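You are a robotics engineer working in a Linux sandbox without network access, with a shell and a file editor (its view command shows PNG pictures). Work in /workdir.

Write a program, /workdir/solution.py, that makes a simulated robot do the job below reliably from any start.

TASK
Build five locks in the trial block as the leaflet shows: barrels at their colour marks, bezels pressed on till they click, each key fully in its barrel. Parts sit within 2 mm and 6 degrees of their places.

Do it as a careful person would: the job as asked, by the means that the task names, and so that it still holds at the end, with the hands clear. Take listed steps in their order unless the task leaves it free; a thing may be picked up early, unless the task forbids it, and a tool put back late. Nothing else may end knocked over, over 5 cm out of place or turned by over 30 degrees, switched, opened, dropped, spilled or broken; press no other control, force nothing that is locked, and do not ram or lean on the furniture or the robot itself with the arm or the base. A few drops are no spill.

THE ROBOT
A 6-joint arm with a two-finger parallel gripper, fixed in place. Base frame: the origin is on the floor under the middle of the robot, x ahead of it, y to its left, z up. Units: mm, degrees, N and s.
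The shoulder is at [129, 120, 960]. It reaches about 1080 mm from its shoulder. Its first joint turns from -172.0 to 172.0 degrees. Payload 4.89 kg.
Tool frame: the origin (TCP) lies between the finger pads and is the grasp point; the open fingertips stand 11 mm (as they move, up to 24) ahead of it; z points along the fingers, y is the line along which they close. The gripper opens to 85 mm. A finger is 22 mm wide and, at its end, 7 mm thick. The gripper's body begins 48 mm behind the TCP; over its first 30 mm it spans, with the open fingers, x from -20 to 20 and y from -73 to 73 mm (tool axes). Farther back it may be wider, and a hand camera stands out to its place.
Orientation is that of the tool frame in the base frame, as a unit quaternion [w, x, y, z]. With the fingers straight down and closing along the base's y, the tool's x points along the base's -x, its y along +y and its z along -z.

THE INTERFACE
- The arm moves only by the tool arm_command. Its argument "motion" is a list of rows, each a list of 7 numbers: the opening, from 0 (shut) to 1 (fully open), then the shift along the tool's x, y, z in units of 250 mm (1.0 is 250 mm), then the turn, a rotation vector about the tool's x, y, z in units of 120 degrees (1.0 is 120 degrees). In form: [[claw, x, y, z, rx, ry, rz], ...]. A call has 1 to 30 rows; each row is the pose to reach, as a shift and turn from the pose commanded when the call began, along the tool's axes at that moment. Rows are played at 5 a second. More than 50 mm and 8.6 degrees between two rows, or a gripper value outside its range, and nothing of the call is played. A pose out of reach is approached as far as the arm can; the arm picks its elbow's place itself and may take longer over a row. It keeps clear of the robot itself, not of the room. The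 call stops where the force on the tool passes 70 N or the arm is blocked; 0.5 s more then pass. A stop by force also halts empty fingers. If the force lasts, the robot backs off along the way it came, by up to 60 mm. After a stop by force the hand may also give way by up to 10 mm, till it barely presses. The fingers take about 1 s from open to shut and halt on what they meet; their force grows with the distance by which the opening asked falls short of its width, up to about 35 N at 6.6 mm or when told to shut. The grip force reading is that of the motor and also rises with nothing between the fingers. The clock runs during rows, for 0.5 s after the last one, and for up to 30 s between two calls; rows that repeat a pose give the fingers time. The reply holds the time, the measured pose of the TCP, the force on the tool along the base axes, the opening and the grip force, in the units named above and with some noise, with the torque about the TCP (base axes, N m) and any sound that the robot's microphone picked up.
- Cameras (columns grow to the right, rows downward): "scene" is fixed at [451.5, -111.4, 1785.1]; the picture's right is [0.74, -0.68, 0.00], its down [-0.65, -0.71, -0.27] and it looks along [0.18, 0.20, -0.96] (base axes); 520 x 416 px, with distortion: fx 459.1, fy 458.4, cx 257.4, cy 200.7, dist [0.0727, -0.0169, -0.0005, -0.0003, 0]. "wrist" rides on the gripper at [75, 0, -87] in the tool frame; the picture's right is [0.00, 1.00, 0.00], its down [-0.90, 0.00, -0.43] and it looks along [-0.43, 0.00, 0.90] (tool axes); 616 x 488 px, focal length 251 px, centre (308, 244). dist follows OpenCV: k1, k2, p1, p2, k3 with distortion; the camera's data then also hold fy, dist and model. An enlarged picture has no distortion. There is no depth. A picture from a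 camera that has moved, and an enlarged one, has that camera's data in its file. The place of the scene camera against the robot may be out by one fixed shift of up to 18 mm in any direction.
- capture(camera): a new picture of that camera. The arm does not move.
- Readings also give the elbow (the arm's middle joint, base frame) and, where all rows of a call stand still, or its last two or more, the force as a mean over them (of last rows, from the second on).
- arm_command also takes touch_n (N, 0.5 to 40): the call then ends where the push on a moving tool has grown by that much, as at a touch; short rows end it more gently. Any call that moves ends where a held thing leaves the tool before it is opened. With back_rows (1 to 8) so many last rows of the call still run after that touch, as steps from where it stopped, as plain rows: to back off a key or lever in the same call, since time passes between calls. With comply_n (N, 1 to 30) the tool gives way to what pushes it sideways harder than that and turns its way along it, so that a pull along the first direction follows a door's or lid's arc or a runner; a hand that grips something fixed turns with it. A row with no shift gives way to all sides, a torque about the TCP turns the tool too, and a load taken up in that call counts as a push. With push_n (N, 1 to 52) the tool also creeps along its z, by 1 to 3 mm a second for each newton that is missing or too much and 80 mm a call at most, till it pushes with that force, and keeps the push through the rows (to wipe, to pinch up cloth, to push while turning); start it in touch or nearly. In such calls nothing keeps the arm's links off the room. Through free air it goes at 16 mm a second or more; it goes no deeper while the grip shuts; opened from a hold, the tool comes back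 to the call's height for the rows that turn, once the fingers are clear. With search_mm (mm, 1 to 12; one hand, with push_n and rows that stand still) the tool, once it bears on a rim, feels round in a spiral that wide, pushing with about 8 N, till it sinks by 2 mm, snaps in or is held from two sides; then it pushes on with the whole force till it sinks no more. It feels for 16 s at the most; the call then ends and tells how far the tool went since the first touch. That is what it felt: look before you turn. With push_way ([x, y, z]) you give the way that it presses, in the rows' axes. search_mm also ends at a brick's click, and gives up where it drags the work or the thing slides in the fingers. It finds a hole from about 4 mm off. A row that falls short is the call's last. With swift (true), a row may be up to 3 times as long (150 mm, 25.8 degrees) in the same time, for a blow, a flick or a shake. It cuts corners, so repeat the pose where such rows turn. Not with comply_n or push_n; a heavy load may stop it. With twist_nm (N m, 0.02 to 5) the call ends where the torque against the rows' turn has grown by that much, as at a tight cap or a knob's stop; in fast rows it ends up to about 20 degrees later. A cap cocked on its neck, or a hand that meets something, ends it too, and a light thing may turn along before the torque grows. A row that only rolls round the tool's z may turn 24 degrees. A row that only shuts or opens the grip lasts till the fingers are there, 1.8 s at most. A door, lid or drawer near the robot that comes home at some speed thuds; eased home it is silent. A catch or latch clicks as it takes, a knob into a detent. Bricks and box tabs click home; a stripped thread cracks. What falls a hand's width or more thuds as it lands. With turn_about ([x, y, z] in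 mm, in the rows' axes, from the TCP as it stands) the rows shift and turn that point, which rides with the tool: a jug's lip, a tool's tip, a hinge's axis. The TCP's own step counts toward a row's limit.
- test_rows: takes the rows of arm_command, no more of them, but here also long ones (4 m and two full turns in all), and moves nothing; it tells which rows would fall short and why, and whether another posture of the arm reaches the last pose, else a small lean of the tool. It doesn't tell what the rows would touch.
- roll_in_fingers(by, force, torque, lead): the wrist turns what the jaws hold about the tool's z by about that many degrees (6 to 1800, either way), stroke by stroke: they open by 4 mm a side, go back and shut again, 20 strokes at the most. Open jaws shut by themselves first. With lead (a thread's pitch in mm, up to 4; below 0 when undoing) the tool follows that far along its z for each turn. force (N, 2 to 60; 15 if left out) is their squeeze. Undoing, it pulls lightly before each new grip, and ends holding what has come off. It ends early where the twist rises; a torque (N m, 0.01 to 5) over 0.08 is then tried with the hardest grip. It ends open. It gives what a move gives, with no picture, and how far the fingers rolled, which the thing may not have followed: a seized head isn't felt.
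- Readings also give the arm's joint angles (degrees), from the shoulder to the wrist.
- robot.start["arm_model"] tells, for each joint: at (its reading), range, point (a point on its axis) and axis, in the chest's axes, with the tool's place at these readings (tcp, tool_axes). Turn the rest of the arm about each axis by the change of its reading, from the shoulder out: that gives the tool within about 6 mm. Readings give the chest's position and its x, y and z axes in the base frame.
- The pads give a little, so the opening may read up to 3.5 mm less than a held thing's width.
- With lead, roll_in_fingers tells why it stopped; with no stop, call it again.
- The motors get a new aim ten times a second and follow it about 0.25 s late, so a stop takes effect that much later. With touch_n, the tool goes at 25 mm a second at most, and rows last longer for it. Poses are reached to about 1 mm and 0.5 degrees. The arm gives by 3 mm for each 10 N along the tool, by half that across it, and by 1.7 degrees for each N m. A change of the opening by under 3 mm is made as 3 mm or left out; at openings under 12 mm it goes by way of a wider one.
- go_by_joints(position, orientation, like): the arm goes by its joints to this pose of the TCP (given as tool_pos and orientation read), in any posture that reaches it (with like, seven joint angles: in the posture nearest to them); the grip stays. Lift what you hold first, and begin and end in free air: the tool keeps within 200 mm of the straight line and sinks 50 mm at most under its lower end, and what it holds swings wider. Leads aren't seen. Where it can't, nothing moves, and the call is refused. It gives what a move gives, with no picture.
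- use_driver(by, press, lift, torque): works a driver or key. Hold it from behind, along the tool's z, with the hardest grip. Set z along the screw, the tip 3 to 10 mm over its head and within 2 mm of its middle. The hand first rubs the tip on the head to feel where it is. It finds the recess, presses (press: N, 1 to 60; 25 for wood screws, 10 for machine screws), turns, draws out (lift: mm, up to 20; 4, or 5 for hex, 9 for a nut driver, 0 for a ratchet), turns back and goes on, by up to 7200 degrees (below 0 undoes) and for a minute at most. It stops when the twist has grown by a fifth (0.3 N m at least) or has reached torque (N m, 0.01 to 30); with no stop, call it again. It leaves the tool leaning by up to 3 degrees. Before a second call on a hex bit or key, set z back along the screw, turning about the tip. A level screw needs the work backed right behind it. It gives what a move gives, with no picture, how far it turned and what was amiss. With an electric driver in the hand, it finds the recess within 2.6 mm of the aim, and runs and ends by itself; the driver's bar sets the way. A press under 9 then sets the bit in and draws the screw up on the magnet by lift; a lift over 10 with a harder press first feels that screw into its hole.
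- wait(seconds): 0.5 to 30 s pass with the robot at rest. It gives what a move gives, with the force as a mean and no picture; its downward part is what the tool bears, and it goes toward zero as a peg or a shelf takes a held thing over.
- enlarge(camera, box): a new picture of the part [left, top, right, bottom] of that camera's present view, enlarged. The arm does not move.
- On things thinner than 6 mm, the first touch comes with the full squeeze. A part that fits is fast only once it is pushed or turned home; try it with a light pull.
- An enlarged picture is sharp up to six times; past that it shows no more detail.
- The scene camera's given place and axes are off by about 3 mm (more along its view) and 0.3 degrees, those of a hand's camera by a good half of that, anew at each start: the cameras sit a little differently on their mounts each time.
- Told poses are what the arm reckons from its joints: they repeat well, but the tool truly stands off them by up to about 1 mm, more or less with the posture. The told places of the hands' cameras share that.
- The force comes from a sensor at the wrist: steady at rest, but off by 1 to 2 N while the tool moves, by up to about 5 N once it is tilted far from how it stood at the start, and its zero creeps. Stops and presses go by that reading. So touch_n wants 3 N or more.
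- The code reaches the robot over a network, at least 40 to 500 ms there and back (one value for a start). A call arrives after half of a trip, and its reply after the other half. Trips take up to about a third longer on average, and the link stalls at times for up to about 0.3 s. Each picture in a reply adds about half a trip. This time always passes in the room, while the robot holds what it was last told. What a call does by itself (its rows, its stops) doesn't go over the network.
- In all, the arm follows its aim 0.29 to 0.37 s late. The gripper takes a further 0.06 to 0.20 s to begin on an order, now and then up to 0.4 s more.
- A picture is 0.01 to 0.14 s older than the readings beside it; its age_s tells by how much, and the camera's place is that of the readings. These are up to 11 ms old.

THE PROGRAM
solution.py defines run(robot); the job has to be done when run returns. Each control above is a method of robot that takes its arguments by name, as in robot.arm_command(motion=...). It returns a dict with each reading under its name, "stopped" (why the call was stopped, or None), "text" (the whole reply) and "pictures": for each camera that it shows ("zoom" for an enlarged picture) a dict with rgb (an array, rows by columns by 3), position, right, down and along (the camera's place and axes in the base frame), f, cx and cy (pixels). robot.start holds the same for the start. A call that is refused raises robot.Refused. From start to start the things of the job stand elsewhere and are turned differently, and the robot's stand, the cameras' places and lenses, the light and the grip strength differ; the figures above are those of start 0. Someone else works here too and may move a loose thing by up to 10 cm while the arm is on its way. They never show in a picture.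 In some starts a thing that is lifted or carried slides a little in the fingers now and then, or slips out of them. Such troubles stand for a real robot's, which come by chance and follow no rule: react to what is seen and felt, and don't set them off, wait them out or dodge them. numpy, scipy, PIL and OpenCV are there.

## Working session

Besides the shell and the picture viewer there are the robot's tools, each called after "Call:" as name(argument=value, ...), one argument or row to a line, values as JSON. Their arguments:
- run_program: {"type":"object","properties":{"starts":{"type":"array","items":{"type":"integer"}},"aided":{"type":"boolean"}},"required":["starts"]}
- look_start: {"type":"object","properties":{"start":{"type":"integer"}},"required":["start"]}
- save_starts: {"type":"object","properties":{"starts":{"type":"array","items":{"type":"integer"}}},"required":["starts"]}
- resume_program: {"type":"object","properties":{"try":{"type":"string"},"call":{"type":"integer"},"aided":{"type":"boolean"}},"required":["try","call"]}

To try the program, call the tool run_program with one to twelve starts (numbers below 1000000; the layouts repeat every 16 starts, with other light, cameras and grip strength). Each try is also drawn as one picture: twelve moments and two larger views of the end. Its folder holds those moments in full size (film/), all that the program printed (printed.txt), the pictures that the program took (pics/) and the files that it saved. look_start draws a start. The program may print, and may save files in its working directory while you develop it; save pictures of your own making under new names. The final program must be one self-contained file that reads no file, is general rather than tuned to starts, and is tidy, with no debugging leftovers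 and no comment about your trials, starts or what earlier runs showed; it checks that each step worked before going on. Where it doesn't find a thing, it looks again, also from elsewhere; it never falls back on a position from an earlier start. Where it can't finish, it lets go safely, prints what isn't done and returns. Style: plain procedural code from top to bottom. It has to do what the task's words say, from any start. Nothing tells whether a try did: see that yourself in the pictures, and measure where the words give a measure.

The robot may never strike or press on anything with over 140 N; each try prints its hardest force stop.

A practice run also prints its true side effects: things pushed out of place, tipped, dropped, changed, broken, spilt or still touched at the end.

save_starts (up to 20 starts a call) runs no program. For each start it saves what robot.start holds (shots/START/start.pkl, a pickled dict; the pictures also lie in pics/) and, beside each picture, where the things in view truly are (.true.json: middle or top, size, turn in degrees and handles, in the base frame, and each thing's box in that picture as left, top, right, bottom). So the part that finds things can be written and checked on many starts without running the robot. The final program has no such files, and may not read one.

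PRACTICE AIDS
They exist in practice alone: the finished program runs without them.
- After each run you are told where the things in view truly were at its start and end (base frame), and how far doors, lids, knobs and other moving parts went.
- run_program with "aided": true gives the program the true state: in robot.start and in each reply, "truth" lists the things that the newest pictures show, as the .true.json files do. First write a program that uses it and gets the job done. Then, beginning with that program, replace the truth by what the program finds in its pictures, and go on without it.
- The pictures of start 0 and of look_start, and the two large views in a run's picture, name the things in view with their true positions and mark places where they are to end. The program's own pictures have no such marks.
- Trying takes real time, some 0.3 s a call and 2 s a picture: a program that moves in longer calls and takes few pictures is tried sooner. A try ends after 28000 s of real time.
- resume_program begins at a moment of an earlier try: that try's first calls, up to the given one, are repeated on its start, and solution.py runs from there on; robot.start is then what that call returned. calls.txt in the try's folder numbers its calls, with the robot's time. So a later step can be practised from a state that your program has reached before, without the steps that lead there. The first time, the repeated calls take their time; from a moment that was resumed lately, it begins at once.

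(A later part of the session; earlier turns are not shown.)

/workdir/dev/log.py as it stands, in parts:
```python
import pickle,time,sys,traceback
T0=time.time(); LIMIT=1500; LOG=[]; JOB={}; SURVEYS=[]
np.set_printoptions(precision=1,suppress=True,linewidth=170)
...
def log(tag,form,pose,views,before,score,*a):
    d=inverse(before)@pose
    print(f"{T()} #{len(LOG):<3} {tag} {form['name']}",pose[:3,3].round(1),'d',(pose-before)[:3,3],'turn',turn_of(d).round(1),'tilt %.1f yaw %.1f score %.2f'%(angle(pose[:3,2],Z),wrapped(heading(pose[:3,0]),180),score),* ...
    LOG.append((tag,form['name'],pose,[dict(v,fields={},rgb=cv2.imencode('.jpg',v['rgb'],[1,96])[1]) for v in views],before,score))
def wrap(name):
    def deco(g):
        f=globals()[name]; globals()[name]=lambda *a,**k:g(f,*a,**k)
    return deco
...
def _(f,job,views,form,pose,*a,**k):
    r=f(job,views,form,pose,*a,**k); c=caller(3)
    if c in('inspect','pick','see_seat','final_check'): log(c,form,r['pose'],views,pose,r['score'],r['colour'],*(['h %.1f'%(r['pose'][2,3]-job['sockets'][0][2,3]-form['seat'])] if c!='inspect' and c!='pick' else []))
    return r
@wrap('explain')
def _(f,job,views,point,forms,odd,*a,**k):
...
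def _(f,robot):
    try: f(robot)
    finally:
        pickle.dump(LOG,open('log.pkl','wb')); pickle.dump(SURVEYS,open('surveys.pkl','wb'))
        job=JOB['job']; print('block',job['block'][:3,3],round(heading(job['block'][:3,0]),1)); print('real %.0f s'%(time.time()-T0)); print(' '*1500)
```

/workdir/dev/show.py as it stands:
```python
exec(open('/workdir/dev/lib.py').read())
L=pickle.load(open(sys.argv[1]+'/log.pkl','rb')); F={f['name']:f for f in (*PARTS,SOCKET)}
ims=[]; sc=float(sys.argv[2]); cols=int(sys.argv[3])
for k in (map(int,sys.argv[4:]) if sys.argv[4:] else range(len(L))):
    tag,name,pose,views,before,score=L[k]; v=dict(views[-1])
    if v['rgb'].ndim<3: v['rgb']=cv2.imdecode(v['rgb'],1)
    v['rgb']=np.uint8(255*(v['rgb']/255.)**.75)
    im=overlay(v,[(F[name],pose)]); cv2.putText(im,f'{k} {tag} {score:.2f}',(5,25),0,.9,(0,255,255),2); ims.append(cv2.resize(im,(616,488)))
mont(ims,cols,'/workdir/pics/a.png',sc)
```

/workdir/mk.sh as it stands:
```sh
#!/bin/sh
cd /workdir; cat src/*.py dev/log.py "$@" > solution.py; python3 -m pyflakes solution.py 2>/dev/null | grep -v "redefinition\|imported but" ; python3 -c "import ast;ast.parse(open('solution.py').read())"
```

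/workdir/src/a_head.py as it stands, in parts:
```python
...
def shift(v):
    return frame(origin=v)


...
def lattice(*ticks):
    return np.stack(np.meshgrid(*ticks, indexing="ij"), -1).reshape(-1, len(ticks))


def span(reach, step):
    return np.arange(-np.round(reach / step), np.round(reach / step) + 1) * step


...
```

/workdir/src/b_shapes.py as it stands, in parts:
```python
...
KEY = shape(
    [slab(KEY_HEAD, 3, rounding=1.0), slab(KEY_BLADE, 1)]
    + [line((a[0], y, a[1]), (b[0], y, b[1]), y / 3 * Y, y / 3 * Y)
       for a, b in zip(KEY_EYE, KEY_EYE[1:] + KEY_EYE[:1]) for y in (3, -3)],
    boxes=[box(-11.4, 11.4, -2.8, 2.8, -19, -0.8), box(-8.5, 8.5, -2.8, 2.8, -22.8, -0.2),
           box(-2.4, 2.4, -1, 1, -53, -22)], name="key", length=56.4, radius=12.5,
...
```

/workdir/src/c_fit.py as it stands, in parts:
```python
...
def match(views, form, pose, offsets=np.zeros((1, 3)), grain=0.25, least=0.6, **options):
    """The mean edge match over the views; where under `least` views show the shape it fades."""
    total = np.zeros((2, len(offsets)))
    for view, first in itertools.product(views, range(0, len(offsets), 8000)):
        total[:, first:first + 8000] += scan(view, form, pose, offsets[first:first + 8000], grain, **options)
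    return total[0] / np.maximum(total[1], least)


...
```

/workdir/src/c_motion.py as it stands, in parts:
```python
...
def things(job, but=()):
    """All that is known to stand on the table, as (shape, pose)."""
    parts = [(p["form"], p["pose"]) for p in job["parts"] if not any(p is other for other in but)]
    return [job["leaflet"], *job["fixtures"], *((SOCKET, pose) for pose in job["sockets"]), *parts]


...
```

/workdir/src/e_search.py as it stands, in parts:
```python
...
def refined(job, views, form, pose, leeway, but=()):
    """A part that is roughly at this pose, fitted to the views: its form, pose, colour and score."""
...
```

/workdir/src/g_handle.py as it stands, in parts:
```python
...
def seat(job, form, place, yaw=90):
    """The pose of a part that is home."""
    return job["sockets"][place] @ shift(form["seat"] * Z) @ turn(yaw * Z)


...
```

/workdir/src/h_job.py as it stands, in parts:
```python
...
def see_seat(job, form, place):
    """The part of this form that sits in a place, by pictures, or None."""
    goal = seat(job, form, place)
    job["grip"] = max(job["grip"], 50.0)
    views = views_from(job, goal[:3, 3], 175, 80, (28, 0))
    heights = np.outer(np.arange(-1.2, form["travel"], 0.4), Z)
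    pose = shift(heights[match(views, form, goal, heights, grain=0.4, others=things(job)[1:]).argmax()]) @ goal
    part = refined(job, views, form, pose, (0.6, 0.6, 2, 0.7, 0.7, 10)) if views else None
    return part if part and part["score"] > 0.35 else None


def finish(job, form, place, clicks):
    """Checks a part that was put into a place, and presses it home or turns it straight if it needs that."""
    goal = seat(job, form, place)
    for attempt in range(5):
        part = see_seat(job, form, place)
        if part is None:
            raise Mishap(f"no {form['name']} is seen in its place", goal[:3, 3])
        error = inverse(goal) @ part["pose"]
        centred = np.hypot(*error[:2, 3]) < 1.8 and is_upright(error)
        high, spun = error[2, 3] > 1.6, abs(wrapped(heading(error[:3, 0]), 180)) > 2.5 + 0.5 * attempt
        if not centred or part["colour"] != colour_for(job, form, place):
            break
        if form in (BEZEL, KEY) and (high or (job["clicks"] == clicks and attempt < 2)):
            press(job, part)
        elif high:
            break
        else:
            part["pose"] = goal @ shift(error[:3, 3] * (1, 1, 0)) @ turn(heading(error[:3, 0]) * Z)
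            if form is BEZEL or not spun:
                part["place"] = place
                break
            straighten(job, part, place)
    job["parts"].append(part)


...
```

View /workdir/pics/a.png

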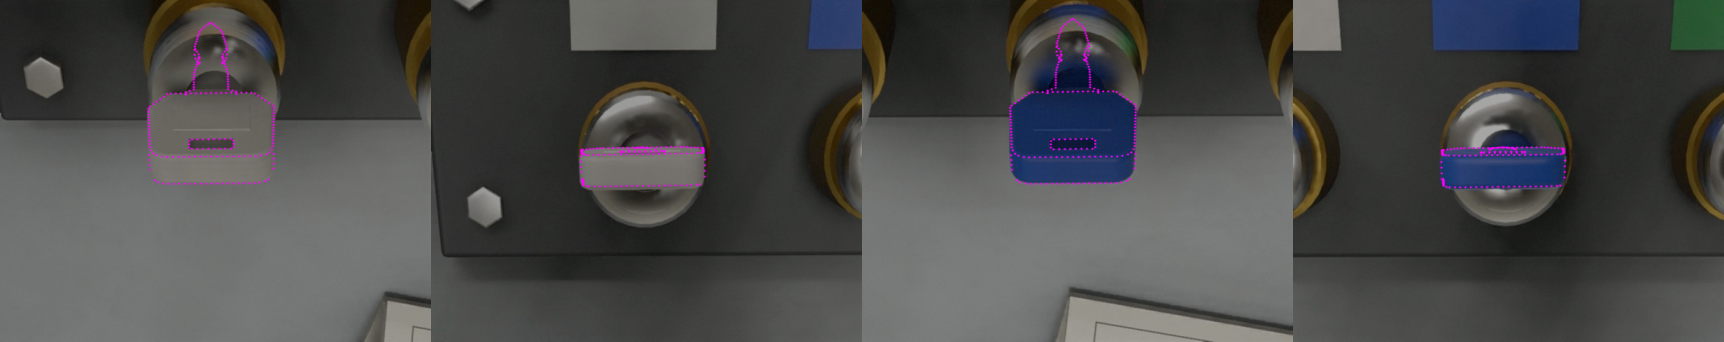

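```bash
cd /workdir; python3 - <<'E'
import re
p='src/h_job.py'; s=open(p).read()
old=s[s.index('    heights = np.outer(np.arange(-1.2'):s.index('def finish')]
new='''    offsets = lattice(span(1, 0.5), span(1, 0.5), np.arange(-0.8, form["travel"], 0.4))
    best = offsets[match(views, form, goal, offsets, grain=0.4, others=things(job)[1:]).argmax()]
    parts = [refined(job, views, form, shift(offset) @ goal, (0.8, 0.8, 2, 0.7, 0.7, 10)) for offset in (0 * Z, best)]
    part = max(parts, key=lambda part: part["score"])
    return part if part["score"] > (0.28 if form is KEY else 0.35) else None


'''
s=s.replace(old,new); open(p,'w').write(s)
p='dev/log.py'; s=open(p).read()
s=s.replace("if c in('inspect','pick','see_seat','final_check')","if c in('inspect','pick')")
s=s.replace("@wrap('explain')","""@wrap('views_from')
def _(f,*a,**k): JOB['views']=f(*a,**k); return JOB['views']
@wrap('see_seat')
def _(f,job,form,place):
    r=f(job,form,place); g=seat(job,form,place)
    if r: log('see_seat',form,r['pose'],JOB['views'],g,r['score'],r['colour'])
    else: log('see_seat NONE',form,g,JOB['views'],g,0)
    return r
@wrap('explain')""")
s=s.replace("print(' '*1500)","print(' '*1500)").replace("LIMIT=1500","LIMIT=2400")
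open(p,'w').write(s)
E
./mk.sh
```

```text
(no output)
```

Call:
run_program(
  starts=[48,49,50,51,54,55],
)

```text
start 48: the program ran to its end; ended at 312 s after 181 calls; force stops 0; side effects: none; picture: runs/017_start48/film.png
truly, at the start (base frame, mm): lock housing middle [723.0, -56.0, 750.0], turned -171.0 degrees; red barrel middle [579.0, 40.0, 756.0], turned 59.0 degrees; lock housing middle [753.0, 166.0, 752.0], turned 24.0 degrees; yellow barrel middle [694.0, 264.0, 756.0], turned 95.0 degrees; lock housing middle [551.0, 124.0, 752.0], turned -27.0 degrees; green barrel middle [668.0, -79.0, 756.0], turned 12.0 degrees; lock housing middle [709.0, -85.0, 752.0], turned 75.0 degrees; blue barrel middle [654.0, 108.0, 764.0], turned -16.0 degrees; lock housing middle [599.0, 248.0, 752.0], turned 122.0 degrees; white barrel middle [583.0, 124.0, 747.0], turned 85.0 degrees; chrome bezel middle [605.0, -57.0, 745.0], turned -122.0 degrees; red trial key middle [731.0, -262.0, 776.0], turned -80.0 degrees; chrome bezel middle [660.0, -198.0, 753.0], turned -44.0 degrees; yellow trial key middle [749.0, -361.0, 776.0], turned -80.0 degrees; chrome bezel middle [591.0, -237.0, 745.0], turned 153.0 degrees; green trial key middle [723.0, -213.0, 776.0], turned -80.0 degrees
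truly, at the end (base frame, mm): lock housing middle [759.0, 136.0, 750.0], turned -65.0 degrees; lock housing middle [815.0, -116.0, 771.0], turned 90.0 degrees; yellow barrel middle [694.0, 264.0, 756.0], turned 95.0 degrees; lock housing middle [815.0, -60.0, 771.0], turned -90.0 degrees; green barrel middle [668.0, -79.0, 756.0], turned 12.0 degrees; lock housing middle [815.0, -172.0, 771.0], turned 90.0 degrees; blue barrel middle [654.0, 108.0, 764.0], turned -15.0 degrees; lock housing middle [815.0, -4.0, 771.0], turned 90.0 degrees; white barrel middle [583.0, 124.0, 747.0], turned 85.0 degrees; chrome bezel middle [605.0, -57.0, 745.0], turned -122.0 degrees; red trial key middle [731.0, -262.0, 776.0], turned -80.0 degrees; chrome bezel middle [660.0, -198.0, 753.0], turned -44.0 degrees; yellow trial key middle [749.0, -361.0, 776.0], turned -80.0 degrees; chrome bezel middle [591.0, -237.0, 745.0], turned 153.0 degrees; green trial key middle [723.0, -213.0, 776.0], turned -80.0 degrees; chrome bezel middle [671.0, -323.0, 753.0], turned -80.0 degrees
  [-0.4  0.6  9.3] [-0.5, -4.2, 6.0]  
      down insert [0.6 0.3 9.9] [2.0, -3.8, -0.7] TOUCH
      push 7  [0.9 0.4 9.6] [0.8, -3.9, 6.3]  
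      down insert [ 0.5  1.7 10. ] [1.5, -3.9, -1.2] TOUCH
      push 7  [0.8 1.8 9.6] [-0.3, -4.4, 8.2]  
      down insert [-0.5 -2.2  8.7] [1.5, -3.6, -1.0] TOUCH
      push 7  [-0.7 -2.8  8.3] [1.9, -5.9, 5.9]  
 281 #23  held housing [814.5  53.7 818.7] d [0.2 0.6 1.1] turn [ 3.3 -5.7  0.2] tilt 6.9 yaw 54.8 score 0.64 open 21.2 SLID
 283 #24  held housing [815.1  52.9 817.3] d [0.  0.1 0.1] turn [ 0.3 -0.   0. ] tilt 0.6 yaw 55.2 score 0.68 open 21.2 
      target [0.1 0.7 0. ]
Trying again: a housing does not go in
Stopped: row 1 steps farther than a row can; nothing moved
Not done: housing 5, barrel 1, barrel 2, barrel 3, barrel 4, barrel 5, bezel 1, bezel 2, bezel 3, bezel 4, bezel 5, key 1, key 2, key 3, key 4, key 5
 312   STOP None ['heard: thud'] [800.9, 49.6, 971.0] 84.4 [-0.6, -3.7, -3.4]
block [814.7 -59.8 739.7] -0.1
real 491 s

start 49: the program ran to its end; ended at 1354 s after 850 calls; force stops 0; side effects: none; picture: runs/017_start49/film.png
truly, at the start (base frame, mm): lock housing middle [649.0, -141.0, 752.0], turned 124.0 degrees; red barrel middle [712.0, 35.0, 764.0], turned 170.0 degrees; lock housing middle [843.0, 235.0, 752.0], turned 155.0 degrees; yellow barrel middle [753.0, 258.0, 756.0], turned -32.0 degrees; lock housing middle [695.0, 246.0, 752.0], turned 103.0 degrees; green barrel middle [752.0, -144.0, 756.0], turned -123.0 degrees; lock housing middle [635.0, -93.0, 752.0], turned -68.0 degrees; blue barrel middle [634.0, 125.0, 756.0], turned 28.0 degrees; lock housing middle [624.0, -363.0, 752.0], turned -112.0 degrees; white barrel middle [715.0, 158.0, 764.0], turned -83.0 degrees; chrome bezel middle [695.0, -243.0, 753.0], turned -64.0 degrees; red trial key middle [782.0, -301.0, 776.0], turned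 -81.0 degrees; chrome bezel middle [615.0, -208.0, 745.0], turned -86.0 degrees; yellow trial key middle [799.0, -400.0, 776.0], turned -81.0 degrees; chrome bezel middle [677.0, -320.0, 749.0], turned -136.0 degrees; green trial key middle [774.0, -252.0, 776.0], turned -81.0 degrees
truly, at the end (base frame, mm): chrome bezel middle [865.0, -166.0, 784.0], turned -59.0 degrees; red trial key middle [865.0, 2.0, 786.0], turned -89.0 degrees; chrome bezel middle [865.0, -110.0, 784.0], turned -84.0 degrees; yellow trial key middle [865.0, -55.0, 786.0], turned -90.0 degrees; chrome bezel middle [865.0, 2.0, 784.0], turned -149.0 degrees; green trial key middle [865.0, -110.0, 786.0], turned -90.0 degrees; chrome bezel middle [865.0, -222.0, 784.0], turned 166.0 degrees; blue trial key middle [865.0, -167.0, 786.0], turned -90.0 degrees; chrome bezel middle [865.0, -54.0, 784.0], turned -67.0 degrees; white trial key middle [791.0, -351.0, 776.0], turned -81.0 degrees; leaflet middle [1091.0, -17.0, 873.0], turned -75.0 degrees
, 'white', 0.03, 73)
      peak [1116.  206.  752.] ('key', 'white', 0.1, 92)
      peak [ 871. -707.  752.] ('key', 'white', 0.18, 89)
      peak [ 808. -419.  752.] ('key', 'white', 0.2, 84)
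      peak [1101.  496.  752.] ('key', 'yellow', 0.26, 87)
      peak [750. 103. 752.] ('key', None, 0.08, 87)
      peak [ 790. -425.  752.] ('key', 'white', 0.2, 84)
1251 SURVEY 21 views 30s gone new lacking ['key']
1251 == key 0
      peak [ 794. -357.  752.] ('key', 'white', 0.04, 85)
      peak [1130.  132.  752.] ('key', 'white', 0.13, 86)
      peak [1116.  206.  752.] ('key', 'white', 0.13, 87)
      peak [ 871. -707.  752.] ('key', 'white', 0.18, 89)
      peak [ 808. -419.  752.] ('key', 'white', 0.17, 85)
      peak [1103.  494.  752.] ('key', 'yellow', 0.26, 84)
      peak [ 790. -425.  752.] ('key', 'white', 0.17, 85)
      peak [750. 103. 752.] ('key', 'yellow', 0.1, 90)
1323 SURVEY 21 views 30s gone new lacking ['key']
Not done: key 1
block [ 864.1 -111.3  739.7] -0.1
real 1879 s

start 50: the program ran to its end; ended at 784 s after 543 calls; force stops 0; side effects: none; picture: runs/017_start50/film.png
truly, at the start (base frame, mm): lock housing middle [847.0, 33.0, 752.0], turned -175.0 degrees; red barrel middle [685.0, -95.0, 764.0], turned -90.0 degrees; lock housing middle [710.0, 147.0, 752.0], turned -147.0 degrees; yellow barrel middle [630.0, 134.0, 756.0], turned -138.0 degrees; lock housing middle [613.0, -244.0, 752.0], turned 137.0 degrees; green barrel middle [790.0, -190.0, 756.0], turned 21.0 degrees; lock housing middle [807.0, -17.0, 752.0], turned 28.0 degrees; blue barrel middle [670.0, -199.0, 756.0], turned -163.0 degrees; lock housing middle [627.0, -173.0, 752.0], turned 143.0 degrees; white barrel middle [623.0, -117.0, 756.0], turned 94.0 degrees; chrome bezel middle [619.0, -300.0, 745.0], turned -2.0 degrees; red trial key middle [755.0, -376.0, 776.0], turned -90.0 degrees; chrome bezel middle [685.0, -325.0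, 753.0], turned -90.0 degrees; yellow trial key middle [755.0, -476.0, 776.0], turned -90.0 degrees; chrome bezel middle [648.0, -375.0, 749.0], turned 128.0 degrees; green trial key middle [755.0, -326.0, 776.0], turned -90.0 degrees
truly, at the end (base frame, mm): red barrel middle [865.0, -98.0, 771.0], turned -91.0 degrees; yellow barrel middle [865.0, -154.0, 771.0], turned -90.0 degrees; green barrel middle [865.0, -210.0, 771.0], turned 90.0 degrees; blue barrel middle [865.0, -266.0, 771.0], turned -91.0 degrees; chrome bezel middle [865.0, -267.0, 784.0], turned 2.0 degrees; red trial key middle [865.0, -99.0, 786.0], turned -90.0 degrees; chrome bezel middle [865.0, -322.0, 784.0], turned -89.0 degrees; yellow trial key middle [865.0, -155.0, 786.0], turned -89.0 degrees; chrome bezel middle [865.0, -98.0, 784.0], turned 133.0 degrees; green trial key middle [865.0, -210.0, 786.0], turned -90.0 degrees; chrome bezel middle [865.0, -210.0, 784.0], turned 157.0 degrees; blue trial key middle [865.0, -267.0, 786.0], turned -90.0 degrees; chrome bezel middle [865.0, -154.0, 784.0], turned 158.0 degrees; white trial key middle [865.0, -322.0, 786.0], turned -89.0 degrees; leaflet middle [1069.0, -232.0, 873.0], turned -80.0 degrees; barrel board middle [720.0, -45.0, 750.0], turned -90.0 degrees
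] [0.4, -0.3, -1.4] TOUCH
      push 15  [ 1.2 -0.2 -1.2] [-0.9, 0.5, 15.9] click 
 752 #94  see_seat key [ 864.6 -155.   814.1] d [-0.1 -0.5 -0.4] turn [ 0.2 -0.3  0.8] tilt 0.4 yaw -89.2 score 0.71 yellow
 752 == key 4
 755 #95  inspect key [ 754.8 -377.2  804.9] d [ 0.2 -0.3  0. ] turn [ 0.2 -0.   1. ] tilt 0.7 yaw 89.7 score 0.58 red
      plan 0.0s cost 0.2 spare 12 w 24 pick tilt 1 yaw -0 put tilt 0 yaw -0 [-0.   0.   5.8]
 757 #96  pick key [ 755.4 -377.4  804.9] d [ 0.5 -0.2  0. ] turn [-0.1 -0.1 -0.5] tilt 0.9 yaw 89.1 score 0.62 red
 768 #97  held key [864.9 -98.2 863.5] d [-0.1 -0.  -0.3] turn [ 0.1 -0.5 -0.1] tilt 0.5 yaw 89.8 score 0.69 open 24.4 
      target [0. 0. 0.]
      down insert [ 0.6 -0.  10.4] [0.1, -0.1, -1.1] TOUCH
      push 15  [ 1.   0.1 -0.2] [-3.0, -0.4, 14.6] click 
 782 #98  see_seat key [865.  -99.1 813.4] d [ 0.3 -0.6 -1.1] turn [ 0.2 -0.2  0.2] tilt 0.3 yaw -89.8 score 0.68 red
All five locks are built.
block [ 864.6 -210.5  740.3] -0.0
real 998 s

start 51: the program ran to its end; ended at 1497 s after 731 calls; force stops 0; side effects: none; picture: runs/017_start51/film.png
truly, at the start (base frame, mm): lock housing middle [768.0, 44.0, 752.0], turned -122.0 degrees; red barrel middle [579.0, -44.0, 747.0], turned 98.0 degrees; lock housing middle [608.0, -163.0, 752.0], turned 112.0 degrees; yellow barrel middle [584.0, 141.0, 756.0], turned 80.0 degrees; lock housing middle [752.0, -152.0, 752.0], turned -71.0 degrees; green barrel middle [580.0, -115.0, 756.0], turned -114.0 degrees; lock housing middle [659.0, 83.0, 760.0], turned 140.0 degrees; blue barrel middle [585.0, 31.0, 756.0], turned -17.0 degrees; lock housing middle [677.0, -161.0, 752.0], turned 39.0 degrees; white barrel middle [579.0, 91.0, 756.0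], turned -48.0 degrees; chrome bezel middle [635.0, -225.0, 753.0], turned -90.0 degrees; red trial key middle [705.0, -326.0, 776.0], turned -90.0 degrees; chrome bezel middle [582.0, -246.0, 745.0], turned -78.0 degrees; yellow trial key middle [705.0, -426.0, 776.0], turned -90.0 degrees; chrome bezel middle [602.0, -344.0, 750.0], turned -163.0 degrees; green trial key middle [705.0, -276.0, 776.0], turned -90.0 degrees
truly, at the end (base frame, mm): red barrel middle [814.0, -51.0, 791.0], turned 140.0 degrees; lock housing middle [815.0, -48.0, 771.0], turned 92.0 degrees; yellow barrel middle [815.0, -104.0, 771.0], turned 91.0 degrees; green barrel middle [815.0, -160.0, 771.0], turned -91.0 degrees; chrome bezel middle [815.0, -272.0, 784.0], turned -78.0 degrees; red trial key middle [705.0, -326.0, 776.0], turned -90.0 degrees; chrome bezel middle [815.0, -216.0, 784.0], turned -66.0 degrees; yellow trial key middle [815.0, -104.0, 786.0], turned -90.0 degrees; chrome bezel middle [601.0, -344.0, 750.0], turned -163.0 degrees; green trial key middle [815.0, -161.0, 786.0], turned -91.0 degrees; chrome bezel middle [815.0, -160.0, 784.0], turned 133.0 degrees; blue trial key middle [815.0, -216.0, 786.0], turned -90.0 degrees; chrome bezel middle [815.0, -104.0, 784.0], turned 110.0 degrees; white trial key middle [815.0, -273.0, 786.0], turned -90.0 degrees; leaflet middle [1038.0, -184.0, 873.0], turned -83.0 degrees; barrel board middle [670.0, 5.0, 750.0], turned -90.0 degrees
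.5] TOUCH
      push 15  [ 0.3 -0.5  0.5] [-3.5, 1.1, 14.6] click 
1455 #89  see_seat key [ 814.8 -160.4  814.4] d [-0.1 -0.4  1.1] turn [ 0.1 -0.2 -0.7] tilt 0.2 yaw 89.3 score 0.74 green
1455 == key 3
1459 #90  inspect key [ 705.  -426.9  804.2] d [-0.2 -0.7 -0. ] turn [ 0.  -0.   0.8] tilt 1.9 yaw 89.8 score 0.62 yellow
      plan 0.0s cost 0.3 spare 12 w 24 pick tilt 2 yaw -0 put tilt 0 yaw -0 [-0.   0.   5.8]
1462 #91  pick key [ 705.  -426.8  804.2] d [-0.   0.1 -0. ] turn [ 0.1 -0.1 -0.1] tilt 1.9 yaw 89.7 score 0.67 yellow
1476 #92  held key [ 815.1 -104.8  863.5] d [0.1 0.  0.2] turn [ 0.4 -0.2  0.1] tilt 0.4 yaw 89.9 score 0.71 open 24.4 
      target [0. 0. 0.]
      down insert [-0.   0.2 10.9] [-0.3, 0.0, -0.3] TOUCH
      push 15  [0.5 0.1 0.2] [-3.7, 1.1, 13.8] click 
1494 #93  see_seat key [ 815.1 -104.1  813.3] d [ 0.1 -0.1  0. ] turn [ 0.1 -0.   0.3] tilt 0.1 yaw -89.8 score 0.72 yellow
Not done: barrel 5, bezel 5, key 5
block [ 814.9 -160.   739.2] -0.0
real 1852 s

start 54: the program ran to its end; ended at 636 s after 459 calls; force stops 0; side effects: none; picture: runs/017_start54/film.png
truly, at the start (base frame, mm): lock housing middle [774.0, 130.0, 760.0], turned -178.0 degrees; red barrel middle [761.0, 13.0, 764.0], turned -66.0 degrees; lock housing middle [751.0, -125.0, 752.0], turned 88.0 degrees; yellow barrel middle [743.0, 253.0, 756.0], turned -83.0 degrees; lock housing middle [669.0, 137.0, 752.0], turned -148.0 degrees; green barrel middle [691.0, -45.0, 756.0], turned 138.0 degrees; lock housing middle [664.0, 193.0, 752.0], turned -75.0 degrees; blue barrel middle [681.0, 2.0, 756.0], turned -84.0 degrees; lock housing middle [803.0, 258.0, 752.0], turned -45.0 degrees; white barrel middle [712.0, 86.0, 764.0],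 turned 125.0 degrees; chrome bezel middle [718.0, -186.0, 750.0], turned -73.0 degrees; red trial key middle [812.0, -297.0, 776.0], turned -93.0 degrees; chrome bezel middle [745.0, -242.0, 753.0], turned -93.0 degrees; yellow trial key middle [807.0, -396.0, 776.0], turned -93.0 degrees; chrome bezel middle [743.0, -292.0, 753.0], turned -93.0 degrees; green trial key middle [815.0, -247.0, 776.0], turned -93.0 degrees
truly, at the end (base frame, mm): red barrel middle [915.0, 2.0, 771.0], turned -87.0 degrees; white barrel middle [915.0, -222.0, 771.0], turned 90.0 degrees; chrome bezel middle [915.0, 2.0, 784.0], turned -68.0 degrees; red trial key middle [915.0, 2.0, 786.0], turned -90.0 degrees; chrome bezel middle [915.0, -166.0, 784.0], turned -92.0 degrees; yellow trial key middle [915.0, -54.0, 786.0], turned -90.0 degrees; chrome bezel middle [915.0, -222.0, 784.0], turned -98.0 degrees; green trial key middle [915.0, -110.0, 786.0], turned -90.0 degrees; chrome bezel middle [915.0, -110.0, 784.0], turned -75.0 degrees; blue trial key middle [915.0, -166.0, 786.0], turned -89.0 degrees; chrome bezel middle [915.0, -54.0, 784.0], turned 122.0 degrees; white trial key middle [915.0, -223.0, 786.0], turned -90.0 degrees; leaflet middle [1107.0, -179.0, 873.0], turned -87.0 degrees; barrel board middle [770.0, 55.0, 750.0], turned -90.0 degrees; key board middle [778.0, -295.0, 755.0], turned -93.0 degrees
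.7] [1.0, 0.2, -0.8] TOUCH
      push 15  [ 0.3 -0.5  0.2] [-4.0, 0.2, 15.2] click 
 603 #84  see_seat key [914.6 -54.3 813.9] d [-0.1 -0.3 -0.1] turn [-0.   0.2  0.4] tilt 0.2 yaw -89.6 score 0.72 yellow
 603 == key 4
 607 #85  inspect key [ 812.  -298.   804.4] d [-0.1 -0.8 -0. ] turn [ 0.1  0.  -0.2] tilt 1.3 yaw 86.8 score 0.53 red
      plan 0.0s cost 0.3 spare 12 w 24 pick tilt 1 yaw -3 put tilt 0 yaw -0 [-0.   0.   5.8]
 609 #86  pick key [ 812.6 -298.2  804.4] d [ 0.5 -0.1  0. ] turn [-0.1 -0.1 -1.6] tilt 1.4 yaw 85.2 score 0.66 red
 620 #87  held key [915.1   2.1 863.6] d [-0.  -0.  -0.1] turn [-0.  -0.5 -0. ] tilt 0.7 yaw 89.8 score 0.71 open 24.5 
      target [0.3 0.  0. ]
      down insert [-0.  -0.5 10.2] [-0.3, 0.3, -0.4] TOUCH
      push 15  [ 0.4 -0.4  0. ] [-3.7, 0.5, 15.5] click 
 634 #88  see_seat key [915.5   1.5 813.3] d [ 0.8 -0.5 -0.7] turn [ 0.3 -0.2  0.4] tilt 0.3 yaw -89.7 score 0.69 red
All five locks are built.
block [ 914.7 -110.   739.8] -0.0
real 800 s

start 55: the program ran to its end; ended at 796 s after 499 calls; force stops 0; side effects: none; picture: runs/017_start55/film.png
truly, at the start (base frame, mm): lock housing middle [666.0, 215.0, 752.0], turned 13.0 degrees; red barrel middle [766.0, 113.0, 764.0], turned -105.0 degrees; lock housing middle [674.0, -27.0, 752.0], turned -140.0 degrees; yellow barrel middle [723.0, 226.0, 764.0], turned 99.0 degrees; lock housing middle [961.0, 146.0, 752.0], turned 175.0 degrees; green barrel middle [767.0, 15.0, 764.0], turned 34.0 degrees; lock housing middle [831.0, -49.0, 752.0], turned 90.0 degrees; blue barrel middle [697.0, 106.0, 756.0], turned -100.0 degrees; lock housing middle [688.0, -128.0, 752.0], turned -105.0 degrees; white barrel middle [778.0, 278.0, 756.0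], turned -116.0 degrees; chrome bezel middle [784.0, -94.0, 749.0], turned 18.0 degrees; red trial key middle [827.0, -228.0, 776.0], turned -88.0 degrees; chrome bezel middle [776.0, -150.0, 753.0], turned -135.0 degrees; yellow trial key middle [831.0, -328.0, 776.0], turned -88.0 degrees; chrome bezel middle [757.0, -230.0, 753.0], turned -88.0 degrees; green trial key middle [825.0, -178.0, 776.0], turned -88.0 degrees
truly, at the end (base frame, mm): red barrel middle [915.0, 52.0, 771.0], turned -90.0 degrees; white barrel middle [915.0, -172.0, 771.0], turned -89.0 degrees; chrome bezel middle [915.0, 52.0, 784.0], turned 23.0 degrees; red trial key middle [915.0, 51.0, 786.0], turned -89.0 degrees; chrome bezel middle [915.0, -172.0, 784.0], turned -136.0 degrees; yellow trial key middle [915.0, -5.0, 786.0], turned -90.0 degrees; chrome bezel middle [915.0, -116.0, 784.0], turned -95.0 degrees; green trial key middle [915.0, -61.0, 786.0], turned -90.0 degrees; chrome bezel middle [915.0, -60.0, 784.0], turned 22.0 degrees; blue trial key middle [915.0, -117.0, 786.0], turned -90.0 degrees; chrome bezel middle [915.0, -4.0, 784.0], turned -124.0 degrees; white trial key middle [915.0, -173.0, 786.0], turned -90.0 degrees; leaflet middle [1145.0, 26.0, 873.0], turned -77.0 degrees; barrel board middle [774.0, 118.0, 750.0], turned -92.0 degrees; key board middle [792.0, -229.0, 755.0], turned -88.0 degrees
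1] [-1.2, -0.1, 0.1] TOUCH
      push 15  [-0.1 -0.3  0.7] [-3.8, 0.1, 14.4] click 
 761 #86  see_seat key [915.8  -5.2 813.5] d [ 0.  -0.5 -0.5] turn [-0.3  0.1  0.7] tilt 0.3 yaw -89.5 score 0.73 yellow
 761 == key 4
 764 #87  inspect key [ 827.  -229.7  804.7] d [ 0.1 -0.3  0. ] turn [-0.2  0.1 -2.8] tilt 1.8 yaw -89.7 score 0.54 red
      plan 0.0s cost 0.3 spare 12 w 24 pick tilt 2 yaw 0 put tilt 0 yaw -0 [-0.   0.   5.8]
 766 #88  pick key [ 826.9 -229.8  804.7] d [-0.1 -0.1 -0. ] turn [ 0.1 -0.2  1.5] tilt 1.8 yaw -88.3 score 0.62 red
 778 #89  held key [915.5  51.5 862.9] d [-0.1 -0.  -0.3] turn [ 0.9 -0.4  0.6] tilt 0.7 yaw -89.5 score 0.66 open 24.8 
      target [ 0.4 -0.1  0. ]
      down insert [-0.7  0.2 10.3] [-0.1, -0.3, 0.0] TOUCH
      push 15  [0.1 0.1 0.1] [-5.3, -0.1, 15.0] click 
 794 #90  see_seat key [916.2  51.  813.1] d [ 0.3 -0.3 -0.9] turn [-0.1  0.1  1.3] tilt 0.1 yaw -88.8 score 0.64 red
All five locks are built.
block [915.6 -60.7 739.9] -0.1
real 953 s
```

```bash
cd /workdir; sed -i "s/print(' '\*1500)/print('-'*1000)/" dev/log.py; grep -v "peak" runs/017_start48/printed.txt | cut -c1-190 | sed -n '1p;34,80p'; echo; grep -v "peak" runs/017_start51/printed.txt | cut -c1-190 | awk '/== barrel 4/{f=1} f' | head -70
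```

```text
  54 SURVEY 21 views 99s gone new keyw0.69 keyr0.60 keyg0.56 keyb0.63 bezg0.58 bezg0.72 bezg0.71 barr0.90 bezg0.73 bary0.86 barg0.84 bezg0.69 houg0.78 houg0.76 houg0.74 barb0.86 houg0.74 bar
 190 == housing 4
 194 #16  inspect housing [725.2 -67.5 749.8] d [ 0.7 -0.6 -1.4] turn [1.  0.6 2.2] tilt 86.0 yaw 10.0 score 0.43 grey
 194 #17  inspect housing [725.2 -67.7 749.2] d [ 0.  -0.2 -0.7] turn [-0.7 -0.3 45.3] tilt 85.8 yaw 19.0 score 0.49 grey
 194 #18  explain housing [725.1 -67.8 749.6] d [0. 0. 0.] turn [0. 0. 0.] tilt 85.1 yaw 8.6 score 0.48 grey
      plan 0.3s cost 24.4 spare 12 w 23 pick tilt 21 yaw 97 put tilt 65 yaw 75 [ 1.1  0.  19.9]
 202 #19  pick housing [725.  -67.1 749.2] d [-0.2  0.6  0. ] turn [ -0.4   0.2 142.5] tilt 86.0 yaw 9.8 score 0.34 grey
 212 #20  held housing [813.3  46.5 813.5] d [-1.7 -6.  -4. ] turn [-0.8  5.1 -0. ] tilt 5.1 yaw 55.1 score 0.62 open 21.2 SLID
 214 #21  held housing [815.4  52.  818.1] d [0.1 0.  0. ] turn [ 0.3 -0.1  0. ] tilt 0.6 yaw 55.6 score 0.63 open 21.2 
      target [0.1 0.7 0. ]
      down insert [-0.2 -0.1  9.5] [1.7, -3.6, -1.7] TOUCH
      push 7  [-0.2 -0.3  9.1] [0.8, -5.0, 7.4]  
      down insert [1.  1.6 9.8] [1.9, -3.9, -1.4] TOUCH
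      push 7  [1.1 1.5 9.5] [1.9, -3.0, 5.5]  
      down insert [-0.2 -1.1  9.3] [1.8, -3.2, -0.8] TOUCH
      push 7  [-0.1 -1.4  8.9] [1.2, -5.2, 7.5]  
 240 #22  held housing [815.1  52.5 818.2] d [-0. -0. -0.] turn [ 0.4 -0.5  0. ] tilt 0.7 yaw 55.1 score 0.59 open 21.2 
      target [-0.1  0.7  0. ]
      down insert [0.2 0.1 9.8] [1.2, -3.5, -1.1] TOUCH
      push 7  [0.5 0.2 9.6] [0.6, -3.3, 5.9]  
      down insert [-0.5  0.6  9.4] [1.6, -3.6, -1.0] TOUCH
      push 7  [-0.4  0.6  9.3] [-0.5, -4.2, 6.0]  
      down insert [0.6 0.3 9.9] [2.0, -3.8, -0.7] TOUCH
      push 7  [0.9 0.4 9.6] [0.8, -3.9, 6.3]  
      down insert [ 0.5  1.7 10. ] [1.5, -3.9, -1.2] TOUCH
      push 7  [0.8 1.8 9.6] [-0.3, -4.4, 8.2]  
      down insert [-0.5 -2.2  8.7] [1.5, -3.6, -1.0] TOUCH
      push 7  [-0.7 -2.8  8.3] [1.9, -5.9, 5.9]  
 281 #23  held housing [814.5  53.7 818.7] d [0.2 0.6 1.1] turn [ 3.3 -5.7  0.2] tilt 6.9 yaw 54.8 score 0.64 open 21.2 SLID
 283 #24  held housing [815.1  52.9 817.3] d [0.  0.1 0.1] turn [ 0.3 -0.   0. ] tilt 0.6 yaw 55.2 score 0.68 open 21.2 
      target [0.1 0.7 0. ]
Trying again: a housing does not go in
Stopped: row 1 steps farther than a row can; nothing moved
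Not done: housing 5, barrel 1, barrel 2, barrel 3, barrel 4, barrel 5, bezel 1, bezel 2, bezel 3, bezel 4, bezel 5, key 1, key 2, key 3, key 4, key 5
 312   STOP None ['heard: thud'] [800.9, 49.6, 971.0] 84.4 [-0.6, -3.7, -3.4]
block [814.7 -59.8 739.7] -0.1
real 491 s
                                                                                                                                                                                              

 393 == barrel 4
 397 #36  inspect barrel [562.4 -44.5 745.2] d [-0.  -0.1  0.1] turn [  3.6   0.1 164.8] tilt 87.5 yaw -84.1 score 0.40 red
 397 #37  inspect barrel [562.5 -45.5 745.2] d [ 0.2 -0.9 -0.1] turn [-0.   0.1  7.4] tilt 87.5 yaw -83.2 score 0.49 red
 397 #38  explain barrel [562.9 -46.2 745.5] d [0. 0. 0.] turn [0. 0. 0.] tilt 90.0 yaw -79.4 score 0.45 red
      plan 0.4s NONE
      plan 0.4s NONE
      plan 0.4s NONE
      plan 0.4s NONE
      plan 0.1s cost 4.8 spare 12 w 12 pick tilt 2 yaw 10 put tilt 2 yaw 0 [17.9 -0.  21.7]
 404 #39  pick barrel [562.7 -46.2 745.2] d [ 0.2 -0.7  0. ] turn [  0.7   1.9 164.9] tilt 87.7 yaw -86.8 score 0.32 red
Trying again: a barrel is no longer where it was
 422 SURVEY 6 views 6s gone new barr0.40/86[579. -43. 744.] lacking []
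 422 == barrel 4
 431 #40  inspect barrel [563.  -46.2 745.6] d [ 0.3 -1.1  0.2] turn [  2.6  -1.4 172.4] tilt 88.0 yaw -83.4 score 0.47 red
 431 #41  inspect barrel [563.  -46.2 745.6] d [ 0.  -0.1  0. ] turn [ -0.1  -0.2 105.3] tilt 88.0 yaw -77.8 score 0.45 red
 431 #42  explain bezel [580.5 -48.2 753. ] d [0. 0. 0.] turn [0. 0. 0.] tilt 91.2 yaw -87.9 score 0.46 grey
Trying again: what seemed a red barrel is a grey bezel
 431 == barrel 4
 495 SURVEY 21 views 42s gone keyw0.34[ 705. -375.  776.] bezg0.46/91[580. -44. 753.] new barr0.35/86[579. -42. 745.] lacking ['key']
 495 == barrel 4
 529 #43  inspect barrel [562.3 -44.4 746.2] d [-0.2 -0.3 -0.1] turn [-1.1  1.9 29.5] tilt 87.6 yaw -84.9 score 0.44 red
 529 #44  inspect barrel [562.3 -44.4 746.1] d [ 0.   0.  -0.1] turn [ 0.2  0.  -0.1] tilt 87.7 yaw -84.8 score 0.44 red
 529 #45  explain bezel [582.  -44.7 752.9] d [0. 0. 0.] turn [0. 0. 0.] tilt 89.4 yaw -61.2 score 0.42 grey
      plan 0.3s NONE
      plan 0.3s NONE
      plan 0.4s NONE
      plan 0.3s NONE
      plan 0.0s cost 3.3 spare 12 w 12 pick tilt 3 yaw 9 put tilt 2 yaw 0 [17.9  0.  18.7]
 536 #46  pick barrel [562.6 -45.3 746.1] d [ 0.3 -0.9  0. ] turn [ 0.2 -0.  82.5] tilt 87.9 yaw -80.0 score 0.38 red
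 548 #47  held barrel [678.6 240.6 792.4] d [ 0.9 -0.  -2.8] turn [-0.7 -0.9 -0. ] tilt 86.0 yaw 83.5 score 0.68 open 12.0 SLID
 551 #48  held barrel [679.4 239.5 794.9] d [ 0.  0. -0.] turn [-0.  0. -0.] tilt 87.1 yaw 84.7 score 0.68 open 12.0 
      target [0. 0. 0.]
      down set_down [0.1 0.3 0.1] [-0.1, 0.3, 0.4] TOUCH
 561 == barrel 4
 565 #49  inspect barrel [678.7 240.7 746.2] d [-0.   0.6 -0.3] turn [ 3.3  2.3 46.7] tilt 90.9 yaw -90.0 score 0.52 red
 565 #50  inspect barrel [678.7 240.6 746.2] d [ 0. -0. -0.] turn [-0.1  0.   0.1] tilt 90.9 yaw -90.0 score 0.52 red
 565 #51  explain bezel [691.7 246.  752.5] d [0. 0. 0.] turn [0. 0. 0.] tilt 90.8 yaw 31.9 score 0.35 grey
      plan 0.4s cost 22.3 spare 12 w 14 pick tilt 46 yaw -0 put tilt 45 yaw 60 [10.1  0.  19.1]
 574 #52  pick barrel [678.6 240.7 746.4] d [-0.1  0.1  0.2] turn [-0.2 -0.1 -0. ] tilt 90.7 yaw 89.9 score 0.57 red
 586 #53  held barrel [815.8 -47.5 834. ] d [ 0.5  1.  -0.2] turn [-16.3  -4.    0. ] tilt 16.7 yaw -43.3 score 0.86 open 14.3 SLID
 589 #54  held barrel [814.7 -47.3 835.2] d [ 0.  0. -0.] turn [0.1 0.  0. ] tilt 0.4 yaw -43.9 score 0.90 open 14.3 
      target [-0.1 -0.3  0. ]
      down insert [-0.3  0.6 28.2] [0.0, 0.8, 0.8] TOUCH
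      down insert [ 0.8  1.  28.2] [0.1, 1.1, 0.8] TOUCH
      down insert [-1.  -1.6 22.8] [-0.7, 0.2, 0.2] TOUCH
      push 7  [-0.7 -1.6 21.5] [-3.2, -2.1, 8.4]  
 617 #55  see_seat NONE barrel [815.  -48.  786.2] d [0. 0. 0.] turn [0. 0. 0.] tilt 0.0 yaw 90.0 score 0.00
Trying again: no barrel is seen in its place
 623 #56  see_seat NONE barrel [815.  -48.  786.2] d [0. 0. 0.] turn [0. 0. 0.] tilt 0.0 yaw 90.0 score 0.00
 639 SURVEY 6 views 17s gone new bary0.30/176[ 687. -205.  764.] lacking ['barrel', 'key']
 639 == barrel 4
 717 SURVEY 21 views 37s gone bary0.30/176[ 687. -205.  764.] new keyw0.35[ 705. -375.  776.] lacking ['barrel']
 717 == barrel 4
 810 SURVEY 21 views 31s gone new lacking ['barrel']
 810 == barrel 4
 905 SURVEY 21 views 57s gone keyw0.35[ 705. -375.  776.] new lacking ['barrel', 'key']
 905 == barrel 4
 999 SURVEY 21 views 53s gone new barw0.41/90[616. 113. 752.] lacking ['barrel', 'key']
 999 == bezel 0
1033 #57  inspect bezel [ 634.8 -225.3  757.6] d [-0.3 -1.1 -0. ] turn [-0.  -0.  -0.6] tilt 0.1 yaw -0.6 score 0.74 grey
      plan 0.1s cost 0.0 spare 12 w 28 pick tilt 0 yaw -1 put tilt 0 yaw -0 [-0.   0.  16.1]
1036 #58  pick bezel [ 635.3 -224.4  757.6] d [ 0.6  0.9 -0. ] turn [ 0.  -0.1 -1.2] tilt 0.1 yaw -1.8 score 0.69 grey
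1048 #59  held bezel [ 815.3 -271.4  815.3] d [-0.   0.  -0.1] turn [ 0.  -0.1 -0. ] tilt 0.2 yaw 0.3 score 0.58 open 26.3 
      target [0. 0. 0.]
      down insert [0.  0.3 0.8] [0.0, -0.5, 0.9] TOUCH
1061 #60  see_seat bezel [ 814.5 -271.5  790.8] d [-0.3  0.6  2.7] turn [ 0.1 -0.  -2. ] tilt 0.1 yaw 88.0 score 0.76 grey
      down press [-0.   0.2  0.3] [-0.1, -0.4, 1.0] 
      push 28  [ 0.4 -0.2 -3.1] [-6.2, 1.7, 27.9] click 
1079 #61  see_seat bezel [ 815.1 -272.   788.1] d [0.3 0.  0.1] turn [-0.4 -0.2 -4.4] tilt 0.5 yaw 85.6 score 0.78 grey
1079 == bezel 1
```

```bash
cd /workdir; python3 dev/show.py runs/017_start48 0.7 4 16 18 19 21; cp pics/a.png pics/b.png; python3 dev/show.py runs/017_start51 0.7 4 40 42 52 53 54 55;  python3 -c "
import cv2,numpy as np
cv2.imwrite('pics/a.png',np.vstack([cv2.imread('pics/b.png'),cv2.imread('pics/a.png')]))"
```

```text
(no output)
```

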